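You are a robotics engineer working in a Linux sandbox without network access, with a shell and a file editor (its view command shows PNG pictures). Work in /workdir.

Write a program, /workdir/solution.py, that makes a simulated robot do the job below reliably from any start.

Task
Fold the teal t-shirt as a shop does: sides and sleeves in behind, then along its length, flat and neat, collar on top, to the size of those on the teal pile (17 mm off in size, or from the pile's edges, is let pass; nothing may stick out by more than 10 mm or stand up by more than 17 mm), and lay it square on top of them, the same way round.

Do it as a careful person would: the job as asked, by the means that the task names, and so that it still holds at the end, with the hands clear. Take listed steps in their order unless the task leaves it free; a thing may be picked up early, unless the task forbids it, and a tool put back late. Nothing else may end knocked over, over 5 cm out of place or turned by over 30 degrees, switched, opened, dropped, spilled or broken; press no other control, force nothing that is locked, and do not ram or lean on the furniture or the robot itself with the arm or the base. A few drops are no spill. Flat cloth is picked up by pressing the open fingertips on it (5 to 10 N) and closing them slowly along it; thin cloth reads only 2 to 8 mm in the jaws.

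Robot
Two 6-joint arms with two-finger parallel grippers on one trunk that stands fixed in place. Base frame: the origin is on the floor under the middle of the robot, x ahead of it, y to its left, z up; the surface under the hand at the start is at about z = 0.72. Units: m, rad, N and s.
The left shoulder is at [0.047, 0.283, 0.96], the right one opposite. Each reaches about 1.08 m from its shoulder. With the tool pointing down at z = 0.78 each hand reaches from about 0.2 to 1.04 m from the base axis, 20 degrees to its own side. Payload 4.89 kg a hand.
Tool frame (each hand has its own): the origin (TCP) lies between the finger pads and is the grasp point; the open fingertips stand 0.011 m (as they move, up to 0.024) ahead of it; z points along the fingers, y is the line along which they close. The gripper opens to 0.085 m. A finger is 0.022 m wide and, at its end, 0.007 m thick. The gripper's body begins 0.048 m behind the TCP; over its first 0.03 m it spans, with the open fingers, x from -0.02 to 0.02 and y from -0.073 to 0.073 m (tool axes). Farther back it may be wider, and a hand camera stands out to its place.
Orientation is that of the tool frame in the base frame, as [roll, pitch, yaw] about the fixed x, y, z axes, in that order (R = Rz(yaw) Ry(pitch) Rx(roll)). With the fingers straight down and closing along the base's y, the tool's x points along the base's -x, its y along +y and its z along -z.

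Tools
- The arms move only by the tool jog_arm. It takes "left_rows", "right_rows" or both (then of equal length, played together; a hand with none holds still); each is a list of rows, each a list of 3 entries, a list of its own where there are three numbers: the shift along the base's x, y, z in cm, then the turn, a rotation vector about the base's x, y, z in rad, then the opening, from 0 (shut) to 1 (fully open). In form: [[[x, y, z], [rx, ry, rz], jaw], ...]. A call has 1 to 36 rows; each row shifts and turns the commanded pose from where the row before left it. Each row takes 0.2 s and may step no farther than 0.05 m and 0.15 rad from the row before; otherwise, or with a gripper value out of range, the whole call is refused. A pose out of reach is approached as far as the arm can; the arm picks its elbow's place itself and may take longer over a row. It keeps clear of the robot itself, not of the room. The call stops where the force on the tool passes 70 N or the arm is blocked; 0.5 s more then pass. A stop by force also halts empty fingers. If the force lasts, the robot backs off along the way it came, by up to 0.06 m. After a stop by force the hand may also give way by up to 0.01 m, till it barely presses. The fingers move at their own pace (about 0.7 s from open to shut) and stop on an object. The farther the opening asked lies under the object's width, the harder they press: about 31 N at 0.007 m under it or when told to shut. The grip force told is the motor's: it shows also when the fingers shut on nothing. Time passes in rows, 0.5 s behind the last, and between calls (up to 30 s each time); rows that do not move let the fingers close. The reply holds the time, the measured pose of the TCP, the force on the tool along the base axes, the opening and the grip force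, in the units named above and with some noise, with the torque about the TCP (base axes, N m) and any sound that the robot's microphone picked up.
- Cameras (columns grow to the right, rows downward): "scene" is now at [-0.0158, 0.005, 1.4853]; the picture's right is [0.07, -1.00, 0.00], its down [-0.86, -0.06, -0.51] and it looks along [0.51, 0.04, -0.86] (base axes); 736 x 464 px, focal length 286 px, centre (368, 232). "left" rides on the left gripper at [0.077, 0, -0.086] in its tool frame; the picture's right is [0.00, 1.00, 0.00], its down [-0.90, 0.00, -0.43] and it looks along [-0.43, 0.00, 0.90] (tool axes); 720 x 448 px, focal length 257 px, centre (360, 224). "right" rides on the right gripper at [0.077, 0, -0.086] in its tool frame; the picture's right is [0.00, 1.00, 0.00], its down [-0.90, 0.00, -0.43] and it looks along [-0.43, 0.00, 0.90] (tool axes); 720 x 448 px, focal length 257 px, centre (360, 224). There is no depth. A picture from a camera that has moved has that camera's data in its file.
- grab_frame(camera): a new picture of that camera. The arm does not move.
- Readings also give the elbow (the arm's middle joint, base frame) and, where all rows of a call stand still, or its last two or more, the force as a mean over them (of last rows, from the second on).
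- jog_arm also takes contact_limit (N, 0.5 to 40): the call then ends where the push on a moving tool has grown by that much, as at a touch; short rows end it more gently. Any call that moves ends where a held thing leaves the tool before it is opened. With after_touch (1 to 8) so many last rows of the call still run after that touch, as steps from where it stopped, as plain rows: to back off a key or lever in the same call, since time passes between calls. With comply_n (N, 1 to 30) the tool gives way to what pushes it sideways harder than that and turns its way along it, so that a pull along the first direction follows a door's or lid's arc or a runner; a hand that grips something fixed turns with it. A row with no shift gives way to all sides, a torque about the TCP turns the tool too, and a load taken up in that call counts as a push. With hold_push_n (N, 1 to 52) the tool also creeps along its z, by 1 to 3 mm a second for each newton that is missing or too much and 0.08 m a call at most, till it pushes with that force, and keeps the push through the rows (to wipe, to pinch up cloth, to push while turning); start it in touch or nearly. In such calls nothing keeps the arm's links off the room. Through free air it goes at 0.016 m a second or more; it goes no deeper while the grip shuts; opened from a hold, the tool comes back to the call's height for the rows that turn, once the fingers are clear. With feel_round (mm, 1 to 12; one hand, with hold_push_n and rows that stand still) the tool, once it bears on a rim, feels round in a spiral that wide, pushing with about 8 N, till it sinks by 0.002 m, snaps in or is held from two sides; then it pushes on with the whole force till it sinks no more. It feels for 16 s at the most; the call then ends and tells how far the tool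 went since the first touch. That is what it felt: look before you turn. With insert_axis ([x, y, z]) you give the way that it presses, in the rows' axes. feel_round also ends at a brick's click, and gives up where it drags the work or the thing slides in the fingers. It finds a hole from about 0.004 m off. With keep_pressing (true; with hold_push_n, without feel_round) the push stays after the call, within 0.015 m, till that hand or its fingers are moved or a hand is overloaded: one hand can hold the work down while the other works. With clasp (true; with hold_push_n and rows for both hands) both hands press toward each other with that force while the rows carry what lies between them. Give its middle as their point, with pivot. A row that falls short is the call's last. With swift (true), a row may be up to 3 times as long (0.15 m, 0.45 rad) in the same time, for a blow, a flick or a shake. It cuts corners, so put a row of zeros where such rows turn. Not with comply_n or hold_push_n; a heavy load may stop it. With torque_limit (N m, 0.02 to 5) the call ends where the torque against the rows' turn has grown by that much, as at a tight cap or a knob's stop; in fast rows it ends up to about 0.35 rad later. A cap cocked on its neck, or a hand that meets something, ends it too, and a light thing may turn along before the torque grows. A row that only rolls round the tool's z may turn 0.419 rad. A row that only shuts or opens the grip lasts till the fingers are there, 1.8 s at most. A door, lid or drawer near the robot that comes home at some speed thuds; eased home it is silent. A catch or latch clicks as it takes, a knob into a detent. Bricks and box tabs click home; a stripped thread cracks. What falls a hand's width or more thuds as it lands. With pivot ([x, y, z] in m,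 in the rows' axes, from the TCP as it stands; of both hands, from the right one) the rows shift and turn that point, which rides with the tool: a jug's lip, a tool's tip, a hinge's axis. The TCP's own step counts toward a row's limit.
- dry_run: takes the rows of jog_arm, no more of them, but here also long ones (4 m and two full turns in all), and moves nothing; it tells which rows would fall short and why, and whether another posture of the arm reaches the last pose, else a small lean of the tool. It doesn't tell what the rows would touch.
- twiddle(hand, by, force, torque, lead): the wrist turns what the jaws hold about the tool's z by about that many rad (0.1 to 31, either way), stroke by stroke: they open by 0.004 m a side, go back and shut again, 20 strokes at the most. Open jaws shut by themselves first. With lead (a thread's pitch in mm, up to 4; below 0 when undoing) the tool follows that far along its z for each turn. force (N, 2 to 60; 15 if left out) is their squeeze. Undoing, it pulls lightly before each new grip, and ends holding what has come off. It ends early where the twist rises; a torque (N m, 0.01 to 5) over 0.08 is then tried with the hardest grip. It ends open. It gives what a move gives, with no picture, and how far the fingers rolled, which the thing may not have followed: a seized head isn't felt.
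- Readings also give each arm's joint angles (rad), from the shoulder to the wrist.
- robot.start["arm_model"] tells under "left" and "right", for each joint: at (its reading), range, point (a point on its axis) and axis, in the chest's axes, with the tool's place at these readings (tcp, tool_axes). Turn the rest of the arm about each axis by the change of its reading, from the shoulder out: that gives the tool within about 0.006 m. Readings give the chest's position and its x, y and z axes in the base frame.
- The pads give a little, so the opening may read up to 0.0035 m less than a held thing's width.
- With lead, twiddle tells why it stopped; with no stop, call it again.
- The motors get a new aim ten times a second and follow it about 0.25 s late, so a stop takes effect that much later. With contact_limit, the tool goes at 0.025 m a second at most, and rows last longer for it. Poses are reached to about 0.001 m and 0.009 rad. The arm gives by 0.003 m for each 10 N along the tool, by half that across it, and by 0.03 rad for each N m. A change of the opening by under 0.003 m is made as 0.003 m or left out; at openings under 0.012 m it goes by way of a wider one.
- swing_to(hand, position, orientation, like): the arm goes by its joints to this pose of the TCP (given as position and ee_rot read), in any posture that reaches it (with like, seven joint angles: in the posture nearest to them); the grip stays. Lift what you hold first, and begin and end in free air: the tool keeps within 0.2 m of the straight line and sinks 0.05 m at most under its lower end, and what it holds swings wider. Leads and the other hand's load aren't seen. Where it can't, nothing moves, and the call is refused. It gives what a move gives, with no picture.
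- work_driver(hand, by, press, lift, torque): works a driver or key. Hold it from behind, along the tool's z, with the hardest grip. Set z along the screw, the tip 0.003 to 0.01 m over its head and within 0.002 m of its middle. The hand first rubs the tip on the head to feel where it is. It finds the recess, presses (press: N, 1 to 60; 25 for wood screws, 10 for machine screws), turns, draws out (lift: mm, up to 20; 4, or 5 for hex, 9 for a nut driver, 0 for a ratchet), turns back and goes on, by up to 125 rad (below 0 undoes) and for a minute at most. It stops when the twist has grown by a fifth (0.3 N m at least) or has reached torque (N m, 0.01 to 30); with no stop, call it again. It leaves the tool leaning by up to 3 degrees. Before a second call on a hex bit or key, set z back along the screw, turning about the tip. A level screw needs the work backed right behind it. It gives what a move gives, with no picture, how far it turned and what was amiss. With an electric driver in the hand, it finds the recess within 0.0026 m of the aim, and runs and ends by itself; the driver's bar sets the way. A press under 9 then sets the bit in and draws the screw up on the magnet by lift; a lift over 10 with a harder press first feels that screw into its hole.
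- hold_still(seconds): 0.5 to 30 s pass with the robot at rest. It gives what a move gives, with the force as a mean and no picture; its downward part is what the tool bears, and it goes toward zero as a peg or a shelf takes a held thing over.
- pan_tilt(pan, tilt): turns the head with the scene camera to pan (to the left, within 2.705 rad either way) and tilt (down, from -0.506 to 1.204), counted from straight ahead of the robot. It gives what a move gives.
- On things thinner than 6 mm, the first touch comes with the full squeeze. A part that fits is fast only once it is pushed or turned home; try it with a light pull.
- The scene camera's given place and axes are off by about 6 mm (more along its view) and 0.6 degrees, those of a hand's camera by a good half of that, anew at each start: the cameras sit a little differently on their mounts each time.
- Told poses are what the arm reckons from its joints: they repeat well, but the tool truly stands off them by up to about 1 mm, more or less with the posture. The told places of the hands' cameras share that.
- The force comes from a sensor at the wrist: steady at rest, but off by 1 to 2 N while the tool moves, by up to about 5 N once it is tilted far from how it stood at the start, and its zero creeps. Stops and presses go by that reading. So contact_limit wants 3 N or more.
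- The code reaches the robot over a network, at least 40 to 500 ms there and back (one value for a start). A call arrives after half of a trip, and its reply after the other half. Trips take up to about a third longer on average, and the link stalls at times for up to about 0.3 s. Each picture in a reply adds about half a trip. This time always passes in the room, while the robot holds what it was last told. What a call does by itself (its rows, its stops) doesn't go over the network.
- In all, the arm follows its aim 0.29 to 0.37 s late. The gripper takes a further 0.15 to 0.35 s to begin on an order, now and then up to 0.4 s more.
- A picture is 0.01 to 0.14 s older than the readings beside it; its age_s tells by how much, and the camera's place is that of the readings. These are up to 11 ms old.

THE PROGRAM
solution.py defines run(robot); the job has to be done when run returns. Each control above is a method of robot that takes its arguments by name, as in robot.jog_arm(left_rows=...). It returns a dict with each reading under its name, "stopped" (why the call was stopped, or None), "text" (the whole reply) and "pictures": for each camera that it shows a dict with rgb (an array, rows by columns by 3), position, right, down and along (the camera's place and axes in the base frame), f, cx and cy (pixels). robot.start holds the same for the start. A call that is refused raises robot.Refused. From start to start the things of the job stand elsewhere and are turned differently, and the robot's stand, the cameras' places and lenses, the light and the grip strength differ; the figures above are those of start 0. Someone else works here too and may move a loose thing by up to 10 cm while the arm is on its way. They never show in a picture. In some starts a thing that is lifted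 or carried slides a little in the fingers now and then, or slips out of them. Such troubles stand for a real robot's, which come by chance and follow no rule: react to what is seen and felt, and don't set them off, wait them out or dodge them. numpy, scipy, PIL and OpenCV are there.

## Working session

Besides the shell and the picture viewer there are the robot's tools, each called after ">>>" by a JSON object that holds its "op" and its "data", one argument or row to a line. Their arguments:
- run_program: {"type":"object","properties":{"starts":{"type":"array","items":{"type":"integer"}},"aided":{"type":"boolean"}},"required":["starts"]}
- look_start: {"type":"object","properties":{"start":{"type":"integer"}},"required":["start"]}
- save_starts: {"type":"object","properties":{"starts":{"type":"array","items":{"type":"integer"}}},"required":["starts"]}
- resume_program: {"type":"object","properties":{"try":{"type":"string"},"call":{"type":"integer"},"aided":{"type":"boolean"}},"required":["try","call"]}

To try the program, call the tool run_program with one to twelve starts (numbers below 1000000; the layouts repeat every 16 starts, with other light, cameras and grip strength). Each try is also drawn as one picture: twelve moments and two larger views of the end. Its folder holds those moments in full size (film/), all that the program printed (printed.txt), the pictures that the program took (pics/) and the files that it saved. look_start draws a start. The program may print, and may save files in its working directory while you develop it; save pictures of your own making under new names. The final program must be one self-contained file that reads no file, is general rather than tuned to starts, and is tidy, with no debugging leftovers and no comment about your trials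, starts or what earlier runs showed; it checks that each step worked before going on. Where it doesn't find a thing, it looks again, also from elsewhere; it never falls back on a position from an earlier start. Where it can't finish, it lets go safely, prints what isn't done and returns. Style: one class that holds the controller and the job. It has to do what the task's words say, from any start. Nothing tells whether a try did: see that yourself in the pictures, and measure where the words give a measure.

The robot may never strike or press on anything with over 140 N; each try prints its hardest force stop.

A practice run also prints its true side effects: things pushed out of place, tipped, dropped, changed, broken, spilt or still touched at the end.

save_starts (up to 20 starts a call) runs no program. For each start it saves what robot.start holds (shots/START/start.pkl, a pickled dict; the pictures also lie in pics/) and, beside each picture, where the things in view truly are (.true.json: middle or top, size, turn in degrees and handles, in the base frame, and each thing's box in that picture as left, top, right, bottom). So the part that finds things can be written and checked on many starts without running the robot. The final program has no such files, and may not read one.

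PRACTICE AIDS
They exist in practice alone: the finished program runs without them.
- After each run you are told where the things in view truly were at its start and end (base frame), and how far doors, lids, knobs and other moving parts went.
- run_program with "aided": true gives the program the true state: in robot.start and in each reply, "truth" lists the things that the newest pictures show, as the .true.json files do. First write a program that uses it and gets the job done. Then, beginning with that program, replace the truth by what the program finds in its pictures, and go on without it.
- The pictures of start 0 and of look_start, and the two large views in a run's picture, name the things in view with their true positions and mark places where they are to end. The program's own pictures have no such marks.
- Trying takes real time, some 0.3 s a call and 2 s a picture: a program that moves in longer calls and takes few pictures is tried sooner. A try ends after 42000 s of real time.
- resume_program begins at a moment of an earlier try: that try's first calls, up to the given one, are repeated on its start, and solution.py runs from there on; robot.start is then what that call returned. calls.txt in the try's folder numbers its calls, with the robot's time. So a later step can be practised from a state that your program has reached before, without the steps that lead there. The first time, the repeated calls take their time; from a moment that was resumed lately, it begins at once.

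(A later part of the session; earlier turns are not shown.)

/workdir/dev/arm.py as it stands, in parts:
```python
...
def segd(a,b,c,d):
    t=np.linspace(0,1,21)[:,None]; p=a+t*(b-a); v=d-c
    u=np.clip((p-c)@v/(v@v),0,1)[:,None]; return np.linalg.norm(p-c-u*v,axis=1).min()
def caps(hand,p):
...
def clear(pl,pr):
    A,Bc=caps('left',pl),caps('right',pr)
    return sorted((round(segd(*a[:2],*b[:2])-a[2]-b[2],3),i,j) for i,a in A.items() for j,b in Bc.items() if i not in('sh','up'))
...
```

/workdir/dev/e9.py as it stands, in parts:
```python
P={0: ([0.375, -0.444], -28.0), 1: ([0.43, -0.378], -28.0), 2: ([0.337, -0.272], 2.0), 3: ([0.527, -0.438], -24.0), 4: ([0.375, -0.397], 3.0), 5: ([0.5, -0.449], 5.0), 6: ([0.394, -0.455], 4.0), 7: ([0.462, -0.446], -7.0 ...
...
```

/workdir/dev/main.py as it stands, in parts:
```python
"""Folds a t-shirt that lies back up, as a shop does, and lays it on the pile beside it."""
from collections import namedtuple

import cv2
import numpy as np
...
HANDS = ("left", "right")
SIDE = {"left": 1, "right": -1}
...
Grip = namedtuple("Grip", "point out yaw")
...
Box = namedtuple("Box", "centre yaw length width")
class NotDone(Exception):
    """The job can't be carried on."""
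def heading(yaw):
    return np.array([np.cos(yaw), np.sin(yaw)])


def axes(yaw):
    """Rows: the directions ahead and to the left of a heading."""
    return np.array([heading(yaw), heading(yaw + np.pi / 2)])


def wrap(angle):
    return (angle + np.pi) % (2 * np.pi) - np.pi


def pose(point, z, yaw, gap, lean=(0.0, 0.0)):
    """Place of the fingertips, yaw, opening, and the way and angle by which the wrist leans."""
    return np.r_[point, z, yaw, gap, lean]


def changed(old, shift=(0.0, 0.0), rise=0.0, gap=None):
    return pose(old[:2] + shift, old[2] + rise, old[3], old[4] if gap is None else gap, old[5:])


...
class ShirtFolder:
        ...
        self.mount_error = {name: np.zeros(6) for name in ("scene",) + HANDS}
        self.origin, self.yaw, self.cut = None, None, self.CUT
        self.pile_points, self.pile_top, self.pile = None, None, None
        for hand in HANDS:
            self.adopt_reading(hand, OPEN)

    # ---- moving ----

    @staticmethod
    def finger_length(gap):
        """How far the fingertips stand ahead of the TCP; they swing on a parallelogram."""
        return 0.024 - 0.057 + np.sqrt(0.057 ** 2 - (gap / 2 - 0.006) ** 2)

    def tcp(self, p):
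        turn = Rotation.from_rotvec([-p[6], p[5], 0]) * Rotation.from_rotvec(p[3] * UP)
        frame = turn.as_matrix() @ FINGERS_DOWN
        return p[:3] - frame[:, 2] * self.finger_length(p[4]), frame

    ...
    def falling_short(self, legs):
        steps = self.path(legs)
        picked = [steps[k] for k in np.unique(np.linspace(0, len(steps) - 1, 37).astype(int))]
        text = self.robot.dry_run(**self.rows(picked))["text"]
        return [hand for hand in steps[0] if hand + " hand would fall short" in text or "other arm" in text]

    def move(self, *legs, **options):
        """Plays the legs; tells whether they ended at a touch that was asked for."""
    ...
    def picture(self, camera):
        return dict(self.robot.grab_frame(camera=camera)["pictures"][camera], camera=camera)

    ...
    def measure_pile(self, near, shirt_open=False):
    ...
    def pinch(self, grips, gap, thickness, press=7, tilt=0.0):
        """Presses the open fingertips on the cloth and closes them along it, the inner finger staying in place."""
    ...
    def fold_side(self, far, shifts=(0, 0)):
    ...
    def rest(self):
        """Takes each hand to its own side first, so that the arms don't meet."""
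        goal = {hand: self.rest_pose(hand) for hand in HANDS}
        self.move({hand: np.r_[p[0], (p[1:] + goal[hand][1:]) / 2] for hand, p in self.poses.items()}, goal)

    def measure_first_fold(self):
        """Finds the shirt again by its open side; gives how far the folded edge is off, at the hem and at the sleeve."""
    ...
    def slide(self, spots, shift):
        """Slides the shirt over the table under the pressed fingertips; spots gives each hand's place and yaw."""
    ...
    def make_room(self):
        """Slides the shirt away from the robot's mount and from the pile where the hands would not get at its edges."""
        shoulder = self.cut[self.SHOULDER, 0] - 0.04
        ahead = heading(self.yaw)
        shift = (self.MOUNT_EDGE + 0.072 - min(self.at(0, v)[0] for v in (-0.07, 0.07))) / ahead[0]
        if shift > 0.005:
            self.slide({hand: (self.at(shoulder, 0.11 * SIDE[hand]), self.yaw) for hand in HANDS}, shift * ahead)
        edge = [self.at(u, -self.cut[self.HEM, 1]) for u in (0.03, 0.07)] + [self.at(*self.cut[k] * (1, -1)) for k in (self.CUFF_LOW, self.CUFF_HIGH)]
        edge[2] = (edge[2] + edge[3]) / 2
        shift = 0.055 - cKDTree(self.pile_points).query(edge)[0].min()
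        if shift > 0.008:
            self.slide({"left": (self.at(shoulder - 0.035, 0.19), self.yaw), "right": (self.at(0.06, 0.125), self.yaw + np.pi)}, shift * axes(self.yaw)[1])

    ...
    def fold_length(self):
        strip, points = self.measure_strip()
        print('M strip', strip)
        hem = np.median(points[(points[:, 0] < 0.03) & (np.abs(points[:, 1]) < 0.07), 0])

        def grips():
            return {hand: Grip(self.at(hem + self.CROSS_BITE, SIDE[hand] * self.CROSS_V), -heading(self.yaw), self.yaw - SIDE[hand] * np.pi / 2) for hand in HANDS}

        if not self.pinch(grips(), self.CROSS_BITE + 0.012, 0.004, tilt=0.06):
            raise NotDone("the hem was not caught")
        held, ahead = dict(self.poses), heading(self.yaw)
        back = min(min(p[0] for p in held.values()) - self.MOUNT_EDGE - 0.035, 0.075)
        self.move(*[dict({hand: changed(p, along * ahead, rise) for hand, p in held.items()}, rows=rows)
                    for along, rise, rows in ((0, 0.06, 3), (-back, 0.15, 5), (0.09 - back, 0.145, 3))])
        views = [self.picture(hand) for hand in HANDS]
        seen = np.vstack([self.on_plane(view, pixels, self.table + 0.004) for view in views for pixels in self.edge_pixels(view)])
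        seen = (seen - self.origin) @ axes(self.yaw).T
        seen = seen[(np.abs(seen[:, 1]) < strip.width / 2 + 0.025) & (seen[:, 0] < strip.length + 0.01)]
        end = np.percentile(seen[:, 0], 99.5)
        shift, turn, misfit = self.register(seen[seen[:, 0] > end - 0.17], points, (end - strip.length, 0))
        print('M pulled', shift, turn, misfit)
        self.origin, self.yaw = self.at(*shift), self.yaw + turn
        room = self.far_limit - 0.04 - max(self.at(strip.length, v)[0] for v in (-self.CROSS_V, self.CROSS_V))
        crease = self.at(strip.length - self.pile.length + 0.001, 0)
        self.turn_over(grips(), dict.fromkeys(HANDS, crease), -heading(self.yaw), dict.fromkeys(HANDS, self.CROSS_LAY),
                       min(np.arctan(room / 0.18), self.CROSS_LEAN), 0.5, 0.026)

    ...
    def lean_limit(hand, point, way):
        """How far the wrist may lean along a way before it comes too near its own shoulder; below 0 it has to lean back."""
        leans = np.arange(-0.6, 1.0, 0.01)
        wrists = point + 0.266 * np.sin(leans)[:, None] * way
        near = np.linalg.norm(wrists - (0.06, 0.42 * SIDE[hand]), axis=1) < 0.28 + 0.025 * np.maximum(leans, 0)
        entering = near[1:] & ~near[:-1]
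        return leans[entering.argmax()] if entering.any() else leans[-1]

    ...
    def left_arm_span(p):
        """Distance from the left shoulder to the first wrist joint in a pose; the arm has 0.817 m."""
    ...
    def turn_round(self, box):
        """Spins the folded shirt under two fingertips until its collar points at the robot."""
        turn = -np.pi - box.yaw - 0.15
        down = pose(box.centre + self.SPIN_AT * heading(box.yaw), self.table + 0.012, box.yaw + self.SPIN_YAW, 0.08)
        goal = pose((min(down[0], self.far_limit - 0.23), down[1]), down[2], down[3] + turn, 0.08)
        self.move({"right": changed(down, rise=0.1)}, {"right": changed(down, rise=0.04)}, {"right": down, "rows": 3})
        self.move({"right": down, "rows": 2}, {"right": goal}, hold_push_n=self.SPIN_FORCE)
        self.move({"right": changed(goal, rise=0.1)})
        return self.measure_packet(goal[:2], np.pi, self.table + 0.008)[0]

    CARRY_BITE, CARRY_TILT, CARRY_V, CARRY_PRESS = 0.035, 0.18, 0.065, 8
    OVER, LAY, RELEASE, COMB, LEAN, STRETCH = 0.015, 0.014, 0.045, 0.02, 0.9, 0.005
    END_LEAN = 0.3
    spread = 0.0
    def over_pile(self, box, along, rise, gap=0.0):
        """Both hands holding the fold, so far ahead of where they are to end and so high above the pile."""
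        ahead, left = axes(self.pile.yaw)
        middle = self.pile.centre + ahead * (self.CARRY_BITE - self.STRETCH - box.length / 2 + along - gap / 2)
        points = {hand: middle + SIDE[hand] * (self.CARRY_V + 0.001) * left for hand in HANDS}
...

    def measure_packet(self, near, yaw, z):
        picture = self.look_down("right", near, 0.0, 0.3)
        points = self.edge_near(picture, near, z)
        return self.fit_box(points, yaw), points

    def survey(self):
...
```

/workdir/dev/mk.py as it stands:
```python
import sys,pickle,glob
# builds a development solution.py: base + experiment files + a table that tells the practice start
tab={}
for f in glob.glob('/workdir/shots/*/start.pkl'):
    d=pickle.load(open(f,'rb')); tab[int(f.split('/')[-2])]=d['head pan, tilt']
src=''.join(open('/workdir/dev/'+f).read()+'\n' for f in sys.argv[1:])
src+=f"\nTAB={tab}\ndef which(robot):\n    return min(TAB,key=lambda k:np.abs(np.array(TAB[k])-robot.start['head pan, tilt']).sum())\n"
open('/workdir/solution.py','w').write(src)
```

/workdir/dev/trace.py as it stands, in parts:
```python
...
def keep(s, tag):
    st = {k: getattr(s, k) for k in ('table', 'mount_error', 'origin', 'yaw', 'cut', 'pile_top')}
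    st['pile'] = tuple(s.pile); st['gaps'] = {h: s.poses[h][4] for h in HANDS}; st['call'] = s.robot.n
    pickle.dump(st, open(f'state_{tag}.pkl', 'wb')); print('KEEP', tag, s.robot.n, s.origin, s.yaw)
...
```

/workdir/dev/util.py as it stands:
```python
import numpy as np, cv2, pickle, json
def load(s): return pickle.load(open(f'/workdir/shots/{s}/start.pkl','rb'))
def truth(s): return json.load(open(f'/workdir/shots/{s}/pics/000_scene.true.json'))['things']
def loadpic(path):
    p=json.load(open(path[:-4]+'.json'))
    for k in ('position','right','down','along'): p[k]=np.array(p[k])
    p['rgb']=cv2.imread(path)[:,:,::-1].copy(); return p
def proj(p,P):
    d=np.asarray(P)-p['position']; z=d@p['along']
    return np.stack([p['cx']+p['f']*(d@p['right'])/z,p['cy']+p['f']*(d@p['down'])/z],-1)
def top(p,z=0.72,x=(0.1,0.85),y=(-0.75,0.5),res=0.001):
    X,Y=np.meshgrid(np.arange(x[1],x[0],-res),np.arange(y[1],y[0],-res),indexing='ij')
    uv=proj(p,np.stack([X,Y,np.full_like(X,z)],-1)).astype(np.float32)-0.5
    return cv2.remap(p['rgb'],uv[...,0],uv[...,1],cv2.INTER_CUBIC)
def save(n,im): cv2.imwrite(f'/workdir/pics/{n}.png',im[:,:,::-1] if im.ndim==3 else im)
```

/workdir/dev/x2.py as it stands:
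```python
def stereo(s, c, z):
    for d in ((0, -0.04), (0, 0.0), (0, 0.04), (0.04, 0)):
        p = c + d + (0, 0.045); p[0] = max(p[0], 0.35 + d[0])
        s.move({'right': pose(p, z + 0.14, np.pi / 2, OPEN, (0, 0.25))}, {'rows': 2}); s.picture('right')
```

```bash
cd /workdir/dev; cp main.py main_v2.py; python3 - <<'EOF'
s=open('main.py').read()
a=s.index("    CARRY_BITE, CARRY_TILT"); b=s.index("    def measure_packet")
new='''    CARRY_BITE, CARRY_TILT, CARRY_V, CARRY_PRESS = 0.035, 0.18, 0.07, 8
    OVER, LAY, RELEASE, COMB, STRETCH = 0.01, 0.014, 0.045, 0.02, 0.003
    END_LEAN, SWING = 0.0, 0.6
    def over_pile(self, box, along, rise, leans, gap=0.0, skew=0.0):
        """Both hands holding the fold, so far ahead of where they are to end and so high above the pile.
        Leans gives for each hand how far its wrist leans ahead and to the left."""
        yaw = self.pile.yaw + skew
        ahead, left = axes(yaw)
        middle = self.pile.centre + heading(self.pile.yaw) * (self.CARRY_BITE - self.STRETCH - box.length / 2) + ahead * (along - gap / 2)
        leg = {hand: pose(middle + SIDE[hand] * (self.CARRY_V - 0.01 * SIDE[hand] * lean[1]) * left, self.pile_top + rise + gap / 2 * abs(np.sin(lean[0])),
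                          yaw - SIDE[hand] * np.pi / 2, gap, lean @ axes(yaw)) for hand, lean in zip(HANDS, leans)}
        way = leg["right"][:2] + 0.26 * leg["right"][5:] - (0.06, -0.42)
        leg["right"][3] = min(leg["right"][3], 2.97 + np.arctan2(way[1], way[0]) - np.arcsin(min(0.134 / np.linalg.norm(way), 0.5)))
        return leg

    def laying_legs(self, box, near_leans, skew=0.0, spare=0.0):
        """The legs that bring the hanging shirt over the pile's far edge, that lay it down, and that let it go."""
        hang = box.length - self.CARRY_BITE + 0.012
        far_leans = np.array([[near_leans[:, 0].max() - self.SWING, 0.0]] * 2)
        farthest = hang + self.OVER
        while self.left_arm_span(self.over_pile(box, farthest, hang + 0.025, far_leans, skew=skew)["left"]) > 0.808 and farthest > hang - 0.08:
            if far_leans[0, 0] > -0.9:
                far_leans[:, 0] -= 0.02
            elif farthest > hang - 0.015 or far_leans[0, 1] > 0.35:
                farthest -= 0.002
            else:
                far_leans[0, 1] += 0.02
        self.info = (farthest - hang, far_leans[0])

        def at(along, rise, gap=0.0, rows=1):
            leans = near_leans + max(along / farthest, 0) * (far_leans - near_leans) * (gap == 0)
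            return dict(self.over_pile(box, along - spare, rise, leans, gap, skew), rows=rows)

        bring = [at(farthest, hang + 0.025, rows=14), {"rows": 3}]
        lay = []
        for share in np.linspace(0, 1, 11):
            x, z = (np.sin(share * np.pi / 2) + share) / 2, (np.cos(share * np.pi / 2) + 1 - share) / 2
            lay.append(at(farthest + x * (0.015 - farthest), 0.024 + (hang - 0.032) * z))
        lay += [at(0, 0.022, rows=2), at(0, self.LAY)]
        gap = self.RELEASE - self.COMB / 2
        let_go = [at(0, self.LAY, self.RELEASE, 4), {"rows": 2}, at(-self.COMB, self.LAY + 0.012, gap, 3),
                  at(-self.COMB, 0.042, gap), at(0.01, 0.065, gap), at(0.1, 0.12, gap)]
        return bring, lay, let_go

    def choose_leans(self, box, first):
        """The least leans of the wrists with which the arms keep clear of each other at the pile's near end."""
        ahead = heading(self.pile.yaw)
        last = self.laying_legs(box, np.zeros((2, 2)))[2][2]
        least = max(-self.END_LEAN, 5 * (self.MOUNT_EDGE + 0.05 - min(last[hand][0] for hand in HANDS)))
        right = max(least, -self.lean_limit("right", last["right"][:2], -ahead))
        options = [np.array([[least + a, b], [right + c, d]]) for a in 0.12 * np.arange(5) for b in 0.12 * np.arange(4) for c in 0.12 * np.arange(3) for d in (0, 0.12, -0.12)]
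        options.sort(key=lambda leans: (leans ** 2 * (1, 2)).sum() + np.ptp(leans[:, 0]) ** 2)
        for n, leans in enumerate(options):
            if not self.falling_short([first] + sum(self.laying_legs(box, leans, spare=0.004), [])):
                print('M leans', n, leans.ravel(), self.info)
                return leans
        raise NotDone("the two hands don't get to the pile together")

    def lay_on_pile(self, box):
        out, left = axes(box.yaw - np.pi)
        yaw = wrap(box.yaw - np.pi)
        grips = {hand: Grip(box.centre + out * (box.length / 2 - self.CARRY_BITE) + SIDE[hand] * self.CARRY_V * left, out, yaw - SIDE[hand] * np.pi / 2) for hand in HANDS}
        hang = box.length - self.CARRY_BITE + 0.012
        lift = [dict({hand: pose(g.point - along * hang * out, z, g.yaw, 0) for hand, g in grips.items()}, rows=rows)
                for along, z, rows in ((0.33, self.table + 0.56 * hang, 5), (0.7, self.table + 0.94 * hang, 4), (0.7, self.pile_top + hang + 0.025, 3))]
        leans = self.choose_leans(box, lift[-1])
        if not self.pinch(grips, self.CARRY_BITE + 0.014, 0.004 + 0.02 * self.CARRY_TILT, self.CARRY_PRESS, self.CARRY_TILT):
            raise NotDone("the folded shirt was not caught")
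        self.move(*lift, {"rows": 2})
        self.picture('left'); self.picture('right')
        bring, lay, let_go = self.laying_legs(box, leans)
        self.move(*bring); self.picture('left'); self.picture('right')
        self.move(*lay); self.picture('left'); self.picture('right')
        self.move(*let_go)

'''
open('main.py','w').write(s[:a]+new+s[b:])
EOF
head -1 e7.py > e9.py; cat >> e9.py <<'EOF'
def experiment(robot, k0):
    s = ShirtFolder(robot); s.rest(); s.pile_top = 0.76
    first = {h: pose((0.42, 0.07 * SIDE[h]), 0.99, -SIDE[h] * np.pi / 2, 0.0) for h in HANDS}
    for k in {3: (4, 0, 3, 12), 4: (6, 1, 15, 7), 5: (9, 2, 11), 6: (10, 8, 5, 13, 14)}[k0]:
        box = s.pile = Box(np.array(P[k][0]), np.radians(P[k][1]), 0.225, 0.182)
        print('D', k, end=' ')
        s.robot = robot.r
        try: s.choose_leans(box, first)
        except NotDone: print('none')
EOF
cd ..; python3 dev/mk.py main.py trace.py e9.py
```

```text
(no output)
```

>>> {"op": "run_program", "data": {
  "starts": [3,4,5,6],
  "aided": true
}}

```text
start 3: the program ran to its end; ended at 6 s after 43 calls; force stops 0; side effects: none; picture: runs/020_start3/film.png
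truly, at the start (base frame, m): teal t-shirt middle [0.504, 0.003, 0.722], its own corners (two of the hem, then the upper outer ends) [[0.255, -0.136, 0.722], [0.293, 0.195, 0.722], [0.647, 0.241, 0.723], [0.589, -0.261, 0.723]], the middle of its top edge [0.706, -0.02, 0.722], 100% lying open; folded teal t-shirt middle [0.527, -0.438, 0.751], turned -114.0 degrees; folded teal t-shirt middle [0.521, -0.44, 0.73], turned -117.0 degrees
truly, at the end (base frame, m): teal t-shirt middle [0.504, 0.003, 0.722], its own corners (two of the hem, then the upper outer ends) [[0.255, -0.136, 0.722], [0.293, 0.195, 0.722], [0.647, 0.241, 0.723], [0.589, -0.261, 0.723]], the middle of its top edge [0.706, -0.02, 0.722], 100% lying open; folded teal t-shirt middle [0.527, -0.438, 0.751], turned -114.0 degrees; folded teal t-shirt middle [0.521, -0.44, 0.73], turned -117.0 degrees

start 4: the program ran to its end; ended at 19 s after 188 calls; force stops 0; side effects: none; picture: runs/020_start4/film.png
truly, at the start (base frame, m): teal t-shirt middle [0.452, 0.02, 0.722], its own corners (two of the hem, then the upper outer ends) [[0.241, -0.173, 0.722], [0.203, 0.158, 0.722], [0.537, 0.284, 0.723], [0.596, -0.218, 0.723]], the middle of its top edge [0.653, 0.043, 0.722], 100% lying open; folded teal t-shirt middle [0.375, -0.397, 0.751], turned -87.0 degrees; folded teal t-shirt middle [0.375, -0.404, 0.73], turned -90.0 degrees
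truly, at the end (base frame, m): teal t-shirt middle [0.452, 0.02, 0.722], its own corners (two of the hem, then the upper outer ends) [[0.241, -0.173, 0.722], [0.203, 0.158, 0.722], [0.537, 0.284, 0.723], [0.596, -0.218, 0.723]], the middle of its top edge [0.653, 0.043, 0.722], 100% lying open; folded teal t-shirt middle [0.375, -0.397, 0.751], turned -87.0 degrees; folded teal t-shirt middle [0.375, -0.404, 0.73], turned -90.0 degrees

start 5: the program ran to its end; ended at 46 s after 183 calls; force stops 0; side effects: none; picture: runs/020_start5/film.png
truly, at the start (base frame, m): teal t-shirt middle [0.422, 0.018, 0.722], its own corners (two of the hem, then the upper outer ends) [[0.193, -0.151, 0.722], [0.189, 0.182, 0.722], [0.534, 0.272, 0.723], [0.54, -0.233, 0.723]], the middle of its top edge [0.625, 0.02, 0.722], 100% lying open; folded teal t-shirt middle [0.5, -0.449, 0.751], turned -85.0 degrees; folded teal t-shirt middle [0.502, -0.455, 0.73], turned -88.0 degrees
truly, at the end (base frame, m): teal t-shirt middle [0.422, 0.018, 0.722], its own corners (two of the hem, then the upper outer ends) [[0.193, -0.151, 0.722], [0.189, 0.182, 0.722], [0.534, 0.272, 0.723], [0.54, -0.233, 0.723]], the middle of its top edge [0.625, 0.02, 0.722], 100% lying open; folded teal t-shirt middle [0.5, -0.449, 0.751], turned -85.0 degrees; folded teal t-shirt middle [0.502, -0.455, 0.73], turned -88.0 degrees

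start 6: the program ran to its end; ended at 7 s after 17 calls; force stops 0; side effects: none; picture: runs/020_start6/film.png
truly, at the start (base frame, m): teal t-shirt middle [0.472, 0.02, 0.722], its own corners (two of the hem, then the upper outer ends) [[0.217, -0.107, 0.722], [0.27, 0.222, 0.722], [0.626, 0.25, 0.723], [0.545, -0.248, 0.723]], the middle of its top edge [0.672, -0.013, 0.722], 100% lying open; folded teal t-shirt middle [0.394, -0.455, 0.751], turned -86.0 degrees; folded teal t-shirt middle [0.396, -0.461, 0.73], turned -88.0 degrees
truly, at the end (base frame, m): teal t-shirt middle [0.472, 0.02, 0.722], its own corners (two of the hem, then the upper outer ends) [[0.217, -0.107, 0.722], [0.27, 0.222, 0.722], [0.626, 0.25, 0.723], [0.545, -0.248, 0.723]], the middle of its top edge [0.672, -0.013, 0.722], 100% lying open; folded teal t-shirt middle [0.394, -0.455, 0.751], turned -86.0 degrees; folded teal t-shirt middle [0.396, -0.461, 0.73], turned -88.0 degrees
```

```bash
cd /workdir; grep -h -v '^#' runs/020*/printed.txt | grep -v '^ *$' | cut -c1-300
```

```text
D 4 M leans 6 [0.24 0.   0.29 0.12] (0.010000000000000009, array([-0.31,  0.  ]))
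D 0 M leans 1 [0.12 0.   0.4  0.  ] (0.010000000000000009, array([-0.5,  0. ]))
D 3 M leans 27 [0.   0.24 0.   0.  ] (0.010000000000000009, array([-0.88,  0.  ]))
D 12 M leans 4 [0.   0.12 0.06 0.  ] (0.010000000000000009, array([-0.78,  0.  ]))
D 6 M leans 4 [0.12 0.12 0.14 0.  ] (0.010000000000000009, array([-0.46,  0.  ]))
D 1 M leans 0 [0.12 0.   0.21 0.  ] (0.010000000000000009, array([-0.39,  0.  ]))
D 15 none
D 7 M leans 0 [0. 0. 0. 0.] (0.010000000000000009, array([-0.64,  0.  ]))
D 9 none
D 2 M leans 0 [0.2569 0.     0.42   0.    ] (0.010000000000000009, array([-0.18,  0.  ]))
D 11 M leans 0 [0. 0. 0. 0.] (0.010000000000000009, array([-0.6,  0. ]))
D 10 M leans 11 [ 0.    0.12  0.02 -0.12] (-0.0040000000000000036, array([-0.9,  0. ]))
D 8 M leans 0 [0.12 0.   0.17 0.  ] (0.010000000000000009, array([-0.43,  0.  ]))
D 5 M leans 0 [0. 0. 0. 0.] (0.010000000000000009, array([-0.8,  0. ]))
D 13 M leans 0 [0.12 0.   0.26 0.  ] (0.010000000000000009, array([-0.34,  0.  ]))
D 14 M leans 0 [0. 0. 0. 0.] (0.010000000000000009, array([-0.6,  0. ]))
```

```bash
cd /workdir/dev; cat > t6.py <<'EOF'
from arm import *
np.set_printoptions(precision=2,suppress=True,linewidth=200)
s=ShirtFolder.__new__(ShirtFolder); s.pile_top=0.76
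for k,L in ((3,[[0,0],[0,0]]),(15,[[0,0.24],[0,0]]),(9,[[0,0.36],[0,0]]),(10,[[0,0.12],[0,0]])):
    box=s.pile=Box(np.array(P[k][0]),np.radians(P[k][1]),0.225,0.182)
    legs=[l for l in sum(s.laying_legs(box,np.array(L,float)),[]) if 'left' in l]
    print(k,s.info); print(' '.join('%.3f'%s.left_arm_span(l['left']) for l in legs)); print(' '.join('%.0f%s-%s'%(clear(l['left'],l['right'])[0][0]*1e3,*clear(l['left'],l['right'])[0][1:]) for l in legs))
    print(legs[-3]['left'],legs[-3]['right'])
EOF
python3 t6.py
```

```text
3 (0.010000000000000009, array([-0.88,  0.  ]))
0.808 0.803 0.793 0.786 0.781 0.777 0.774 0.771 0.769 0.768 0.766 0.765 0.766 0.765 0.747 0.737 0.739 0.766 0.850
57w2-w2 57w2-w2 57w2-w2 56w2-w2 56w2-w2 56w2-w2 56w2-w2 56w2-w2 56w2-w2 56w2-w2 56w2-w2 56w2-w2 56w2-w2 56w2-w2 55w2-w2 55w2-w2 55w2-w2 55w2-w2 56w2-w2
[ 0.45 -0.33  0.8  -1.99  0.03  0.    0.  ] [ 0.39 -0.45  0.8   1.15  0.03  0.    0.  ]
15 (-0.026000000000000023, array([-0.9 ,  0.36]))
0.808 0.804 0.796 0.791 0.788 0.787 0.786 0.787 0.788 0.789 0.790 0.790 0.795 0.795 0.778 0.768 0.770 0.795 0.872
89gr-gr 89gr-gr 89gr-gr 89gr-gr 88gr-gr 88gr-gr 87gr-gr 86gr-gr 86gr-gr 85gr-gr 84gr-gr 84gr-gr 83gr-gr 83gr-gr 83gr-gr 81w2-sh 83gr-gr 83gr-gr 83gr-gr
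[ 0.38 -0.44  0.8  -1.97  0.03  0.09  0.22] [ 0.33 -0.57  0.8   1.17  0.03  0.    0.  ]
9 (-0.016000000000000014, array([-0.9 ,  0.26]))
0.806 0.800 0.799 0.796 0.792 0.787 0.782 0.776 0.771 0.766 0.762 0.759 0.756 0.756 0.763 0.768 0.769 0.762 0.746
-42w2-up -61w2-up -59w2-up -60w2-up -63w2-up -69w2-up -76w2-up -85w2-up -89w2-up -87w2-up -88w2-up -86w2-up -83w2-up -83w2-up -75w2-up -63w1-up -67w1-up -88w2-up 6w2-up
[ 0.22 -0.52  0.8  -1.08  0.03 -0.17  0.32] [ 0.29 -0.65  0.8   1.76  0.03  0.    0.  ]
10 (-0.0040000000000000036, array([-0.9,  0. ]))
0.808 0.803 0.796 0.791 0.786 0.782 0.778 0.774 0.771 0.767 0.763 0.761 0.760 0.759 0.749 0.744 0.745 0.762 0.816
35w2-w2 35w2-w2 32w2-w2 30w2-w2 29w2-w2 29w2-w2 29w2-w2 30w2-w2 32w2-w2 33w2-w2 35w2-w2 36w2-w2 39w2-w2 39w2-w2 23w2-sh 21w2-sh 24w2-up 37w2-w2 56w2-w2
[ 0.32 -0.42  0.8  -1.69  0.03  0.01  0.12] [ 0.3  -0.56  0.8   1.45  0.03  0.    0.  ]
```

```bash
cd /workdir/dev; cat > t7.py <<'EOF'
from arm import *
import itertools
np.set_printoptions(precision=2,suppress=True,linewidth=200)
s=ShirtFolder.__new__(ShirtFolder); s.pile_top=0.76
k=9
box=s.pile=Box(np.array(P[k][0]),np.radians(P[k][1]),0.225,0.182)
def cl(l):
    return min((segd(*a[:2],*b[:2])-a[2]-b[2],i,j) for i,a in caps('left',l['left']).items() for j,b in caps('right',l['right']).items() if i in('fo','w1','w2','w3','gr','cam') and j in ('sh','up','w2','w3','w1'))
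for along,rise,gap in ((0.21,0.227,0),(0.12,0.13,0),(0,0.014,0),(-0.02,0.042,0.035)):
    res=[]
    for a,b,c,d in itertools.product(np.arange(-0.3,1.0,0.15),(-0.3,-0.15,0,0.15,0.3),(-0.3,0,0.3,0.6),(-0.15,0,0.15)):
        L=np.array([[a,b],[c,d]]); l=s.over_pile(box,along,rise,L,gap)
        if s.left_arm_span(l['left'])>0.81: continue
        if np.linalg.norm(l['right'][:2]+0.26*l['right'][5:]-(0.06,-0.42))<0.28: continue
        c_=cl(l)
        if c_[0]>0.02: res.append((round((L**2*(1,2)).sum()+np.ptp(L[:,0])**2,2),L.ravel().round(2).tolist(),round(c_[0],3),c_[1:]))
    print(along,rise,len(res)); [print('  ',r) for r in sorted(res)[:6]]
EOF
python3 t7.py | sed 's/np.float64//g'
```

```text
0.21 0.227 166
   ((0.09), [0.15, 0.15, 0.0, 0.0], (0.043), ('w2', 'w2'))
   ((0.13), [0.15, 0.15, 0.0, -0.15], (0.066), ('w2', 'w2'))
   ((0.13), [0.15, 0.15, 0.0, 0.15], (0.027), ('w3', 'w2'))
   ((0.18), [0.0, 0.3, 0.0, 0.0], (0.047), ('w2', 'w2'))
   ((0.22), [-0.15, 0.3, 0.0, 0.0], (0.034), ('w2', 'w2'))
   ((0.22), [0.0, 0.3, 0.0, -0.15], (0.08), ('w2', 'w2'))
0.12 0.13 150
   ((0.09), [0.0, 0.15, 0.0, -0.15], (0.029), ('w2', 'w2'))
   ((0.09), [0.15, 0.15, 0.0, 0.0], (0.021), ('w2', 'w2'))
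   ((0.13), [0.15, 0.15, 0.0, -0.15], (0.048), ('w2', 'w2'))
   ((0.14), [-0.15, 0.15, 0.0, -0.15], (0.025), ('w2', 'w2'))
   ((0.18), [0.0, 0.3, 0.0, 0.0], (0.03), ('w2', 'w2'))
   ((0.22), [0.0, 0.15, -0.3, 0.0], (0.031), ('w2', 'w2'))
0 0.014 87
   ((0.54), [0.6, 0.0, 0.3, 0.0], (0.029), ('w2', 'w2'))
   ((0.58), [0.6, 0.0, 0.3, -0.15], (0.047), ('w2', 'w2'))
   ((0.58), [0.6, 0.15, 0.3, 0.0], (0.041), ('w2', 'sh'))
   ((0.63), [0.6, 0.15, 0.3, -0.15], (0.038), ('w2', 'sh'))
   ((0.63), [0.6, 0.15, 0.3, 0.15], (0.021), ('w3', 'w2'))
   ((0.68), [0.45, 0.15, 0.6, -0.15], (0.031), ('w2', 'w2'))
-0.02 0.042 30
   ((0.81), [0.6, 0.15, 0.6, -0.15], (0.028), ('w2', 'sh'))
   ((0.86), [0.75, 0.0, 0.3, 0.0], (0.032), ('cam', 'sh'))
   ((0.9), [0.75, 0.0, 0.3, -0.15], (0.03), ('cam', 'sh'))
   ((0.9), [0.75, 0.0, 0.3, 0.15], (0.032), ('w3', 'w2'))
   ((0.9), [0.75, 0.15, 0.3, 0.0], (0.026), ('cam', 'sh'))
   ((0.94), [0.75, 0.15, 0.3, -0.15], (0.024), ('cam', 'sh'))
```

```bash
cd /workdir/dev; python3 - <<'EOF'
s=open('main.py').read()
a=s.index("    def laying_legs"); b=s.index("    def lay_on_pile")
new='''    def laying_legs(self, box, short, far_leans, near_leans, skew=0.0, spare=0.0):
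        """The legs that bring the hanging shirt over the pile's far edge, that lay it down, and that let it go."""
        hang = box.length - self.CARRY_BITE + 0.012
        farthest = hang + self.OVER - short

        def at(along, rise, gap=0.0, rows=1):
            share = along / farthest if gap == 0 else 0
            return dict(self.over_pile(box, along + spare * (3 * share - 1), rise, near_leans + share * (far_leans - near_leans), gap, skew), rows=rows)

        bring = [at(farthest, hang + 0.025, rows=14), {"rows": 3}]
        lay = []
        for share in np.linspace(0, 1, 11):
            x, z = (np.sin(share * np.pi / 2) + share) / 2, (np.cos(share * np.pi / 2) + 1 - share) / 2
            lay.append(at(farthest + x * (0.015 - farthest), 0.024 + (hang - 0.032) * z))
        lay += [at(0, 0.022, rows=2), at(0, self.LAY)]
        gap = self.RELEASE - self.COMB / 2
        let_go = [at(0, self.LAY, self.RELEASE, 4), {"rows": 2}, at(-self.COMB, self.LAY + 0.012, gap, 3), at(-self.COMB, 0.042, gap), at(0.005, 0.06, gap)]
        return bring, lay, let_go + [{hand: changed(let_go[-1][hand], (0.08, 0.06 + 0.04 * SIDE[hand]), 0.06) for hand in HANDS}]

    def plan_laying(self, box, first):
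        """Finds the mildest leans of the wrists with which both arms reach over the pile and keep clear of each other."""
        def first_in_reach(options, cost, legs):
            for n, option in enumerate(sorted(options, key=cost)):
                if not self.falling_short([first] + legs(option)):
                    print('M option', n, option if len(option[1]) == 2 and np.ndim(option[0]) else (option[0], option[1].ravel()))
                    return option
            raise NotDone("the two hands don't get to the pile together")

        far = first_in_reach([(short, np.array([[ahead, aside], [ahead, 0]])) for short, ahead, aside in product(0.012 * np.arange(5), (-0.9, -0.6, -0.3, 0, 0.2), 0.12 * np.arange(4))],
                             lambda o: (o[0] / 0.016) ** 2 + (o[1][0, 0] + 0.55) ** 2 + 8 * o[1][0, 1],
                             lambda o: self.laying_legs(box, *o, o[1], spare=0.004)[0])
        last = self.laying_legs(box, *far, np.zeros((2, 2)))[2][2]
        left = max(0, 5 * (self.MOUNT_EDGE + 0.05 - min(last[hand][0] for hand in HANDS)))
        right = max(left, -self.lean_limit("right", last["right"][:2], -heading(self.pile.yaw)))
        near = first_in_reach([np.array([[left + a, b], [right + c, d]]) for a, b, c, d in product((0, 0.12, 0.25, 0.4, 0.55, 0.7), (0, 0.12, 0.24), (0, 0.15, 0.35), (0, 0.12, -0.12))],
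                              lambda o: (o ** 2 * (1, 2)).sum() + np.ptp(o[:, 0]) ** 2,
                              lambda o: sum(self.laying_legs(box, *far, o, spare=0.004), []))
        return *far, near

'''
s=s[:a]+new+s[b:]
s=s.replace("leans = self.choose_leans(box, lift[-1])","plan = self.plan_laying(box, lift[-1])").replace("self.laying_legs(box, leans)","self.laying_legs(box, *plan)")
s=s.replace("from collections import namedtuple\n","from collections import namedtuple\nfrom itertools import product\n")
open('main.py','w').write(s)
EOF
sed -i 's/choose_leans/plan_laying/' e9.py; cd ..; python3 dev/mk.py main.py trace.py e9.py
```

```text
(no output)
```

>>> {"op": "run_program", "data": {
  "starts": [3,4,5,6],
  "aided": true
}}

```text
start 3: the program ran to its end; ended at 5 s after 23 calls; force stops 0; side effects: none; picture: runs/021_start3/film.png
truly, at the start (base frame, m): teal t-shirt middle [0.504, 0.003, 0.722], its own corners (two of the hem, then the upper outer ends) [[0.255, -0.136, 0.722], [0.293, 0.195, 0.722], [0.647, 0.241, 0.723], [0.589, -0.261, 0.723]], the middle of its top edge [0.706, -0.02, 0.722], 100% lying open; folded teal t-shirt middle [0.527, -0.438, 0.751], turned -114.0 degrees; folded teal t-shirt middle [0.521, -0.44, 0.73], turned -117.0 degrees
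truly, at the end (base frame, m): teal t-shirt middle [0.504, 0.003, 0.722], its own corners (two of the hem, then the upper outer ends) [[0.255, -0.136, 0.722], [0.293, 0.195, 0.722], [0.647, 0.241, 0.723], [0.589, -0.261, 0.723]], the middle of its top edge [0.706, -0.02, 0.722], 100% lying open; folded teal t-shirt middle [0.527, -0.438, 0.751], turned -114.0 degrees; folded teal t-shirt middle [0.521, -0.44, 0.73], turned -117.0 degrees

start 4: the program ran to its end; ended at 10 s after 93 calls; force stops 0; side effects: none; picture: runs/021_start4/film.png
truly, at the start (base frame, m): teal t-shirt middle [0.452, 0.02, 0.722], its own corners (two of the hem, then the upper outer ends) [[0.241, -0.173, 0.722], [0.203, 0.158, 0.722], [0.537, 0.284, 0.723], [0.596, -0.218, 0.723]], the middle of its top edge [0.653, 0.043, 0.722], 100% lying open; folded teal t-shirt middle [0.375, -0.397, 0.751], turned -87.0 degrees; folded teal t-shirt middle [0.375, -0.404, 0.73], turned -90.0 degrees
truly, at the end (base frame, m): teal t-shirt middle [0.452, 0.02, 0.722], its own corners (two of the hem, then the upper outer ends) [[0.241, -0.173, 0.722], [0.203, 0.158, 0.722], [0.537, 0.284, 0.723], [0.596, -0.218, 0.723]], the middle of its top edge [0.653, 0.043, 0.722], 100% lying open; folded teal t-shirt middle [0.375, -0.397, 0.751], turned -87.0 degrees; folded teal t-shirt middle [0.375, -0.404, 0.73], turned -90.0 degrees

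start 5: the program ran to its end; ended at 29 s after 113 calls; force stops 0; side effects: none; picture: runs/021_start5/film.png
truly, at the start (base frame, m): teal t-shirt middle [0.422, 0.018, 0.722], its own corners (two of the hem, then the upper outer ends) [[0.193, -0.151, 0.722], [0.189, 0.182, 0.722], [0.534, 0.272, 0.723], [0.54, -0.233, 0.723]], the middle of its top edge [0.625, 0.02, 0.722], 100% lying open; folded teal t-shirt middle [0.5, -0.449, 0.751], turned -85.0 degrees; folded teal t-shirt middle [0.502, -0.455, 0.73], turned -88.0 degrees
truly, at the end (base frame, m): teal t-shirt middle [0.422, 0.018, 0.722], its own corners (two of the hem, then the upper outer ends) [[0.193, -0.151, 0.722], [0.189, 0.182, 0.722], [0.534, 0.272, 0.723], [0.54, -0.233, 0.723]], the middle of its top edge [0.625, 0.02, 0.722], 100% lying open; folded teal t-shirt middle [0.5, -0.449, 0.751], turned -85.0 degrees; folded teal t-shirt middle [0.502, -0.455, 0.73], turned -88.0 degrees

start 6: the program ran to its end; ended at 7 s after 16 calls; force stops 0; side effects: none; picture: runs/021_start6/film.png
truly, at the start (base frame, m): teal t-shirt middle [0.472, 0.02, 0.722], its own corners (two of the hem, then the upper outer ends) [[0.217, -0.107, 0.722], [0.27, 0.222, 0.722], [0.626, 0.25, 0.723], [0.545, -0.248, 0.723]], the middle of its top edge [0.672, -0.013, 0.722], 100% lying open; folded teal t-shirt middle [0.394, -0.455, 0.751], turned -86.0 degrees; folded teal t-shirt middle [0.396, -0.461, 0.73], turned -88.0 degrees
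truly, at the end (base frame, m): teal t-shirt middle [0.472, 0.02, 0.722], its own corners (two of the hem, then the upper outer ends) [[0.217, -0.107, 0.722], [0.27, 0.222, 0.722], [0.626, 0.25, 0.723], [0.545, -0.248, 0.723]], the middle of its top edge [0.672, -0.013, 0.722], 100% lying open; folded teal t-shirt middle [0.394, -0.455, 0.751], turned -86.0 degrees; folded teal t-shirt middle [0.396, -0.461, 0.73], turned -88.0 degrees
```

```bash
cd /workdir; grep -h -v '^#' runs/021*/printed.txt | grep -v '^ *$' | tr '\n' ' ' | sed 's/D /\nD /g; s/np.float64//g; s/M option//g; s/  */ /g' | cut -c1-300
```

```text
D 4 0 ((0.0), array([-0.6, 0. , -0.6, 0. ])) 10 [[ 0.12 0.12] [ 0.29 -0.12]] 
D 0 0 ((0.0), array([-0.6, 0. , -0.6, 0. ])) 0 [[0.25 0. ] [0.4 0. ]] 
D 3 2 ((0.0), array([-0.9, 0. , -0.9, 0. ])) 0 [[0 0] [0 0]] 
D 12 2 ((0.0), array([-0.9, 0. , -0.9, 0. ])) 0 [[0. 0. ] [0.06 0. ]] 
D 6 0 ((0.0), array([-0.6, 0. , -0.6, 0. ])) 4 [[0.12 0.12] [0.14 0. ]] 
D 1 0 ((0.0), array([-0.6, 0. , -0.6, 0. ])) 0 [[0.12 0. ] [0.21 0. ]] 
D 15 77 ((0.036000000000000004), array([-0.9 , 0.36, -0.9 , 0. ])) 3 [[0. 0.12] [0. 0. ]] 
D 7 0 ((0.0), array([-0.6, 0. , -0.6, 0. ])) 0 [[0 0] [0 0]] 
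D 9 13 ((0.0), array([0. , 0.12, 0. , 0. ])) 93 [[0.4 0.12] [0. 0. ]] 
D 2 0 ((0.0), array([-0.6, 0. , -0.6, 0. ])) 0 [[0.2669 0. ] [0.42 0. ]] 
D 11 0 ((0.0), array([-0.6, 0. , -0.6, 0. ])) 0 [[0 0] [0 0]] 
D 10 2 ((0.0), array([-0.9, 0. , -0.9, 0. ])) 1 [[0.12 0. ] [0.02 0. ]] 
D 8 0 ((0.0), array([-0.6, 0. , -0.6, 0. ])) 0 [[0.12 0. ] [0.17 0. ]] 
D 5 2 ((0.0), array([-0.9, 0. , -0.9, 0. ])) 0 [[0 0] [0 0]] 
D 13 0 ((0.0), array([-0.6, 0. , -0.6, 0. ])) 0 [[0.12 0. ] [0.26 0. ]] 
D 14 0 ((0.0), array([-0.6, 0. , -0.6, 0. ])) 0 [[0 0] [0 0]] 
```

```bash
cd /workdir/dev; python3 - <<'EOF'
s=open('main.py').read()
s=s.replace("np.array([[ahead, aside], [ahead, 0]])) for short, ahead, aside in product(0.012 * np.arange(5), (-0.9, -0.6, -0.3, 0, 0.2)","np.array([[ahead, aside], [max(ahead, -1.0), 0]])) for short, ahead, aside in product(0.012 * np.arange(5), (-1.2, -0.9, -0.6, -0.3, 0, 0.2)")
s=s.replace("print('M option', n, option if len(option[1]) == 2 and np.ndim(option[0]) else (option[0], option[1].ravel()))","print('M option', n, np.r_[np.ravel(option[0]), np.ravel(option[1])])")
old=s[s.index("        shift = 0.055 - cKDTree"):s.index("    @staticmethod\n    def register")]
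new='''        grip = self.at(self.CROSS_BITE / 2, -self.CROSS_V) - (0.06, -0.42)
        shift = max(0.055 - cKDTree(self.pile_points).query(edge)[0].min(), np.sqrt(max(0.325 ** 2 - grip[0] ** 2, 0)) - grip[1])
        if shift > 0.008:
            self.slide({"left": (self.at(shoulder - 0.035, 0.19), self.yaw), "right": (self.at(0.06, 0.125), self.yaw + np.pi)}, shift * heading(min(self.yaw, 0) + np.pi / 2))

'''
s=s.replace(old,new)
s=s.replace("strip.length - self.pile.length + 0.001","strip.length - self.pile.length - 0.002")
open('main.py','w').write(s)
EOF
cat > t8.py <<'EOF'
from util import *
from main import *
for k in range(16):
    t=truth(k)[0]; oc=np.array(t['own_corners'])[:,:2]; o=(oc[0]+oc[1])/2; d=oc[1]-oc[0]; yaw=np.arctan2(d[1],d[0])-np.pi/2
    at=lambda u,v:o+np.array([u,v])@axes(yaw)
    sh=(0.17+0.072-min(at(0,v)[0] for v in(-.07,.07)))/np.cos(yaw)
    if sh>0.005: o=o+sh*heading(yaw)
    g=at(0.016,-0.065)-(0.06,-0.42)
    print(k,o.round(3),round(np.degrees(yaw)),'fwd %.3f'%sh,'dist %.3f'%np.linalg.norm(g),'side %.3f'%(np.sqrt(max(0.325**2-g[0]**2,0))-g[1]),'slide spot',at(0.06,0.125).round(3))
EOF
python3 t8.py
cat > e10.py <<'EOF'
def experiment(robot, k):
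    s = ShirtFolder(robot)
    P = {}.get(k, {})
    s.__dict__.update(P); print('PAR', P)
    s.survey(); keep(s, 'survey')
    s.make_room()
    s.fold_side('left')
    off = s.measure_first_fold()
    s.fold_side('right', np.clip(off, -0.01, 0.01)); keep(s, 'strip')
    s.fold_length(); box = s.measure_packet(s.at(0.34, 0), s.yaw, s.table + 0.008)[0]; print('M packet', box); keep(s, 'packet')
    box = s.turn_round(box); print('M packet', box); s.measure_pile(s.pile.centre); s.rest(); keep(s, 'spun')
    s.lay_on_pile(box); s.rest(); keep(s, 'laid')
    print('M final', s.measure_packet(s.pile.centre, s.pile.yaw, s.pile_top + 0.012)[0], s.pile); stereo(s, s.pile.centre, s.pile_top)
    s.rest()
EOF
sed -i "s/'cut', 'pile_top')}/'cut', 'pile_top', 'far_limit')}/" trace.py; cd ..; python3 dev/mk.py main.py trace.py x2.py e10.py
```

```text
0 [ 0.267 -0.056] -2 fwd -0.022 dist 0.371 side -0.059 slide spot [0.331 0.066]
1 [0.243 0.04 ] 1 fwd 0.021 dist 0.443 side -0.139 slide spot [0.301 0.166]
2 [ 0.252 -0.021] 8 fwd -0.001 dist 0.401 side -0.095 slide spot [0.295 0.111]
3 [0.274 0.03 ] -7 fwd -0.024 dist 0.443 side -0.146 slide spot [0.348 0.147]
4 [ 0.25  -0.004] 7 fwd 0.028 dist 0.412 side -0.108 slide spot [0.295 0.127]
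5 [0.243 0.016] 1 fwd 0.052 dist 0.422 side -0.115 slide spot [0.301 0.142]
6 [0.253 0.056] -9 fwd 0.010 dist 0.455 side -0.152 slide spot [0.332 0.17 ]
7 [0.246 0.021] -3 fwd -0.001 dist 0.424 side -0.118 slide spot [0.312 0.142]
8 [0.256 0.06 ] -11 fwd -0.001 dist 0.459 side -0.156 slide spot [0.337 0.172]
9 [ 0.256 -0.166] 11 fwd 0.050 dist 0.297 side 0.041 slide spot [ 0.29  -0.031]
10 [ 0.278 -0.057] -15 fwd -0.019 dist 0.367 side -0.054 slide spot [0.369 0.048]
11 [0.282 0.09 ] 2 fwd -0.039 dist 0.506 side -0.226 slide spot [0.339 0.216]
12 [ 0.255 -0.016] -8 fwd -0.003 dist 0.393 side -0.082 slide spot [0.332 0.099]
13 [0.246 0.119] 3 fwd 0.041 dist 0.518 side -0.224 slide spot [0.299 0.247]
14 [ 0.281 -0.007] 14 fwd -0.023 dist 0.434 side -0.149 slide spot [0.309 0.129]
15 [ 0.266 -0.034] -20 fwd 0.040 dist 0.376 side -0.062 slide spot [0.366 0.062]
```

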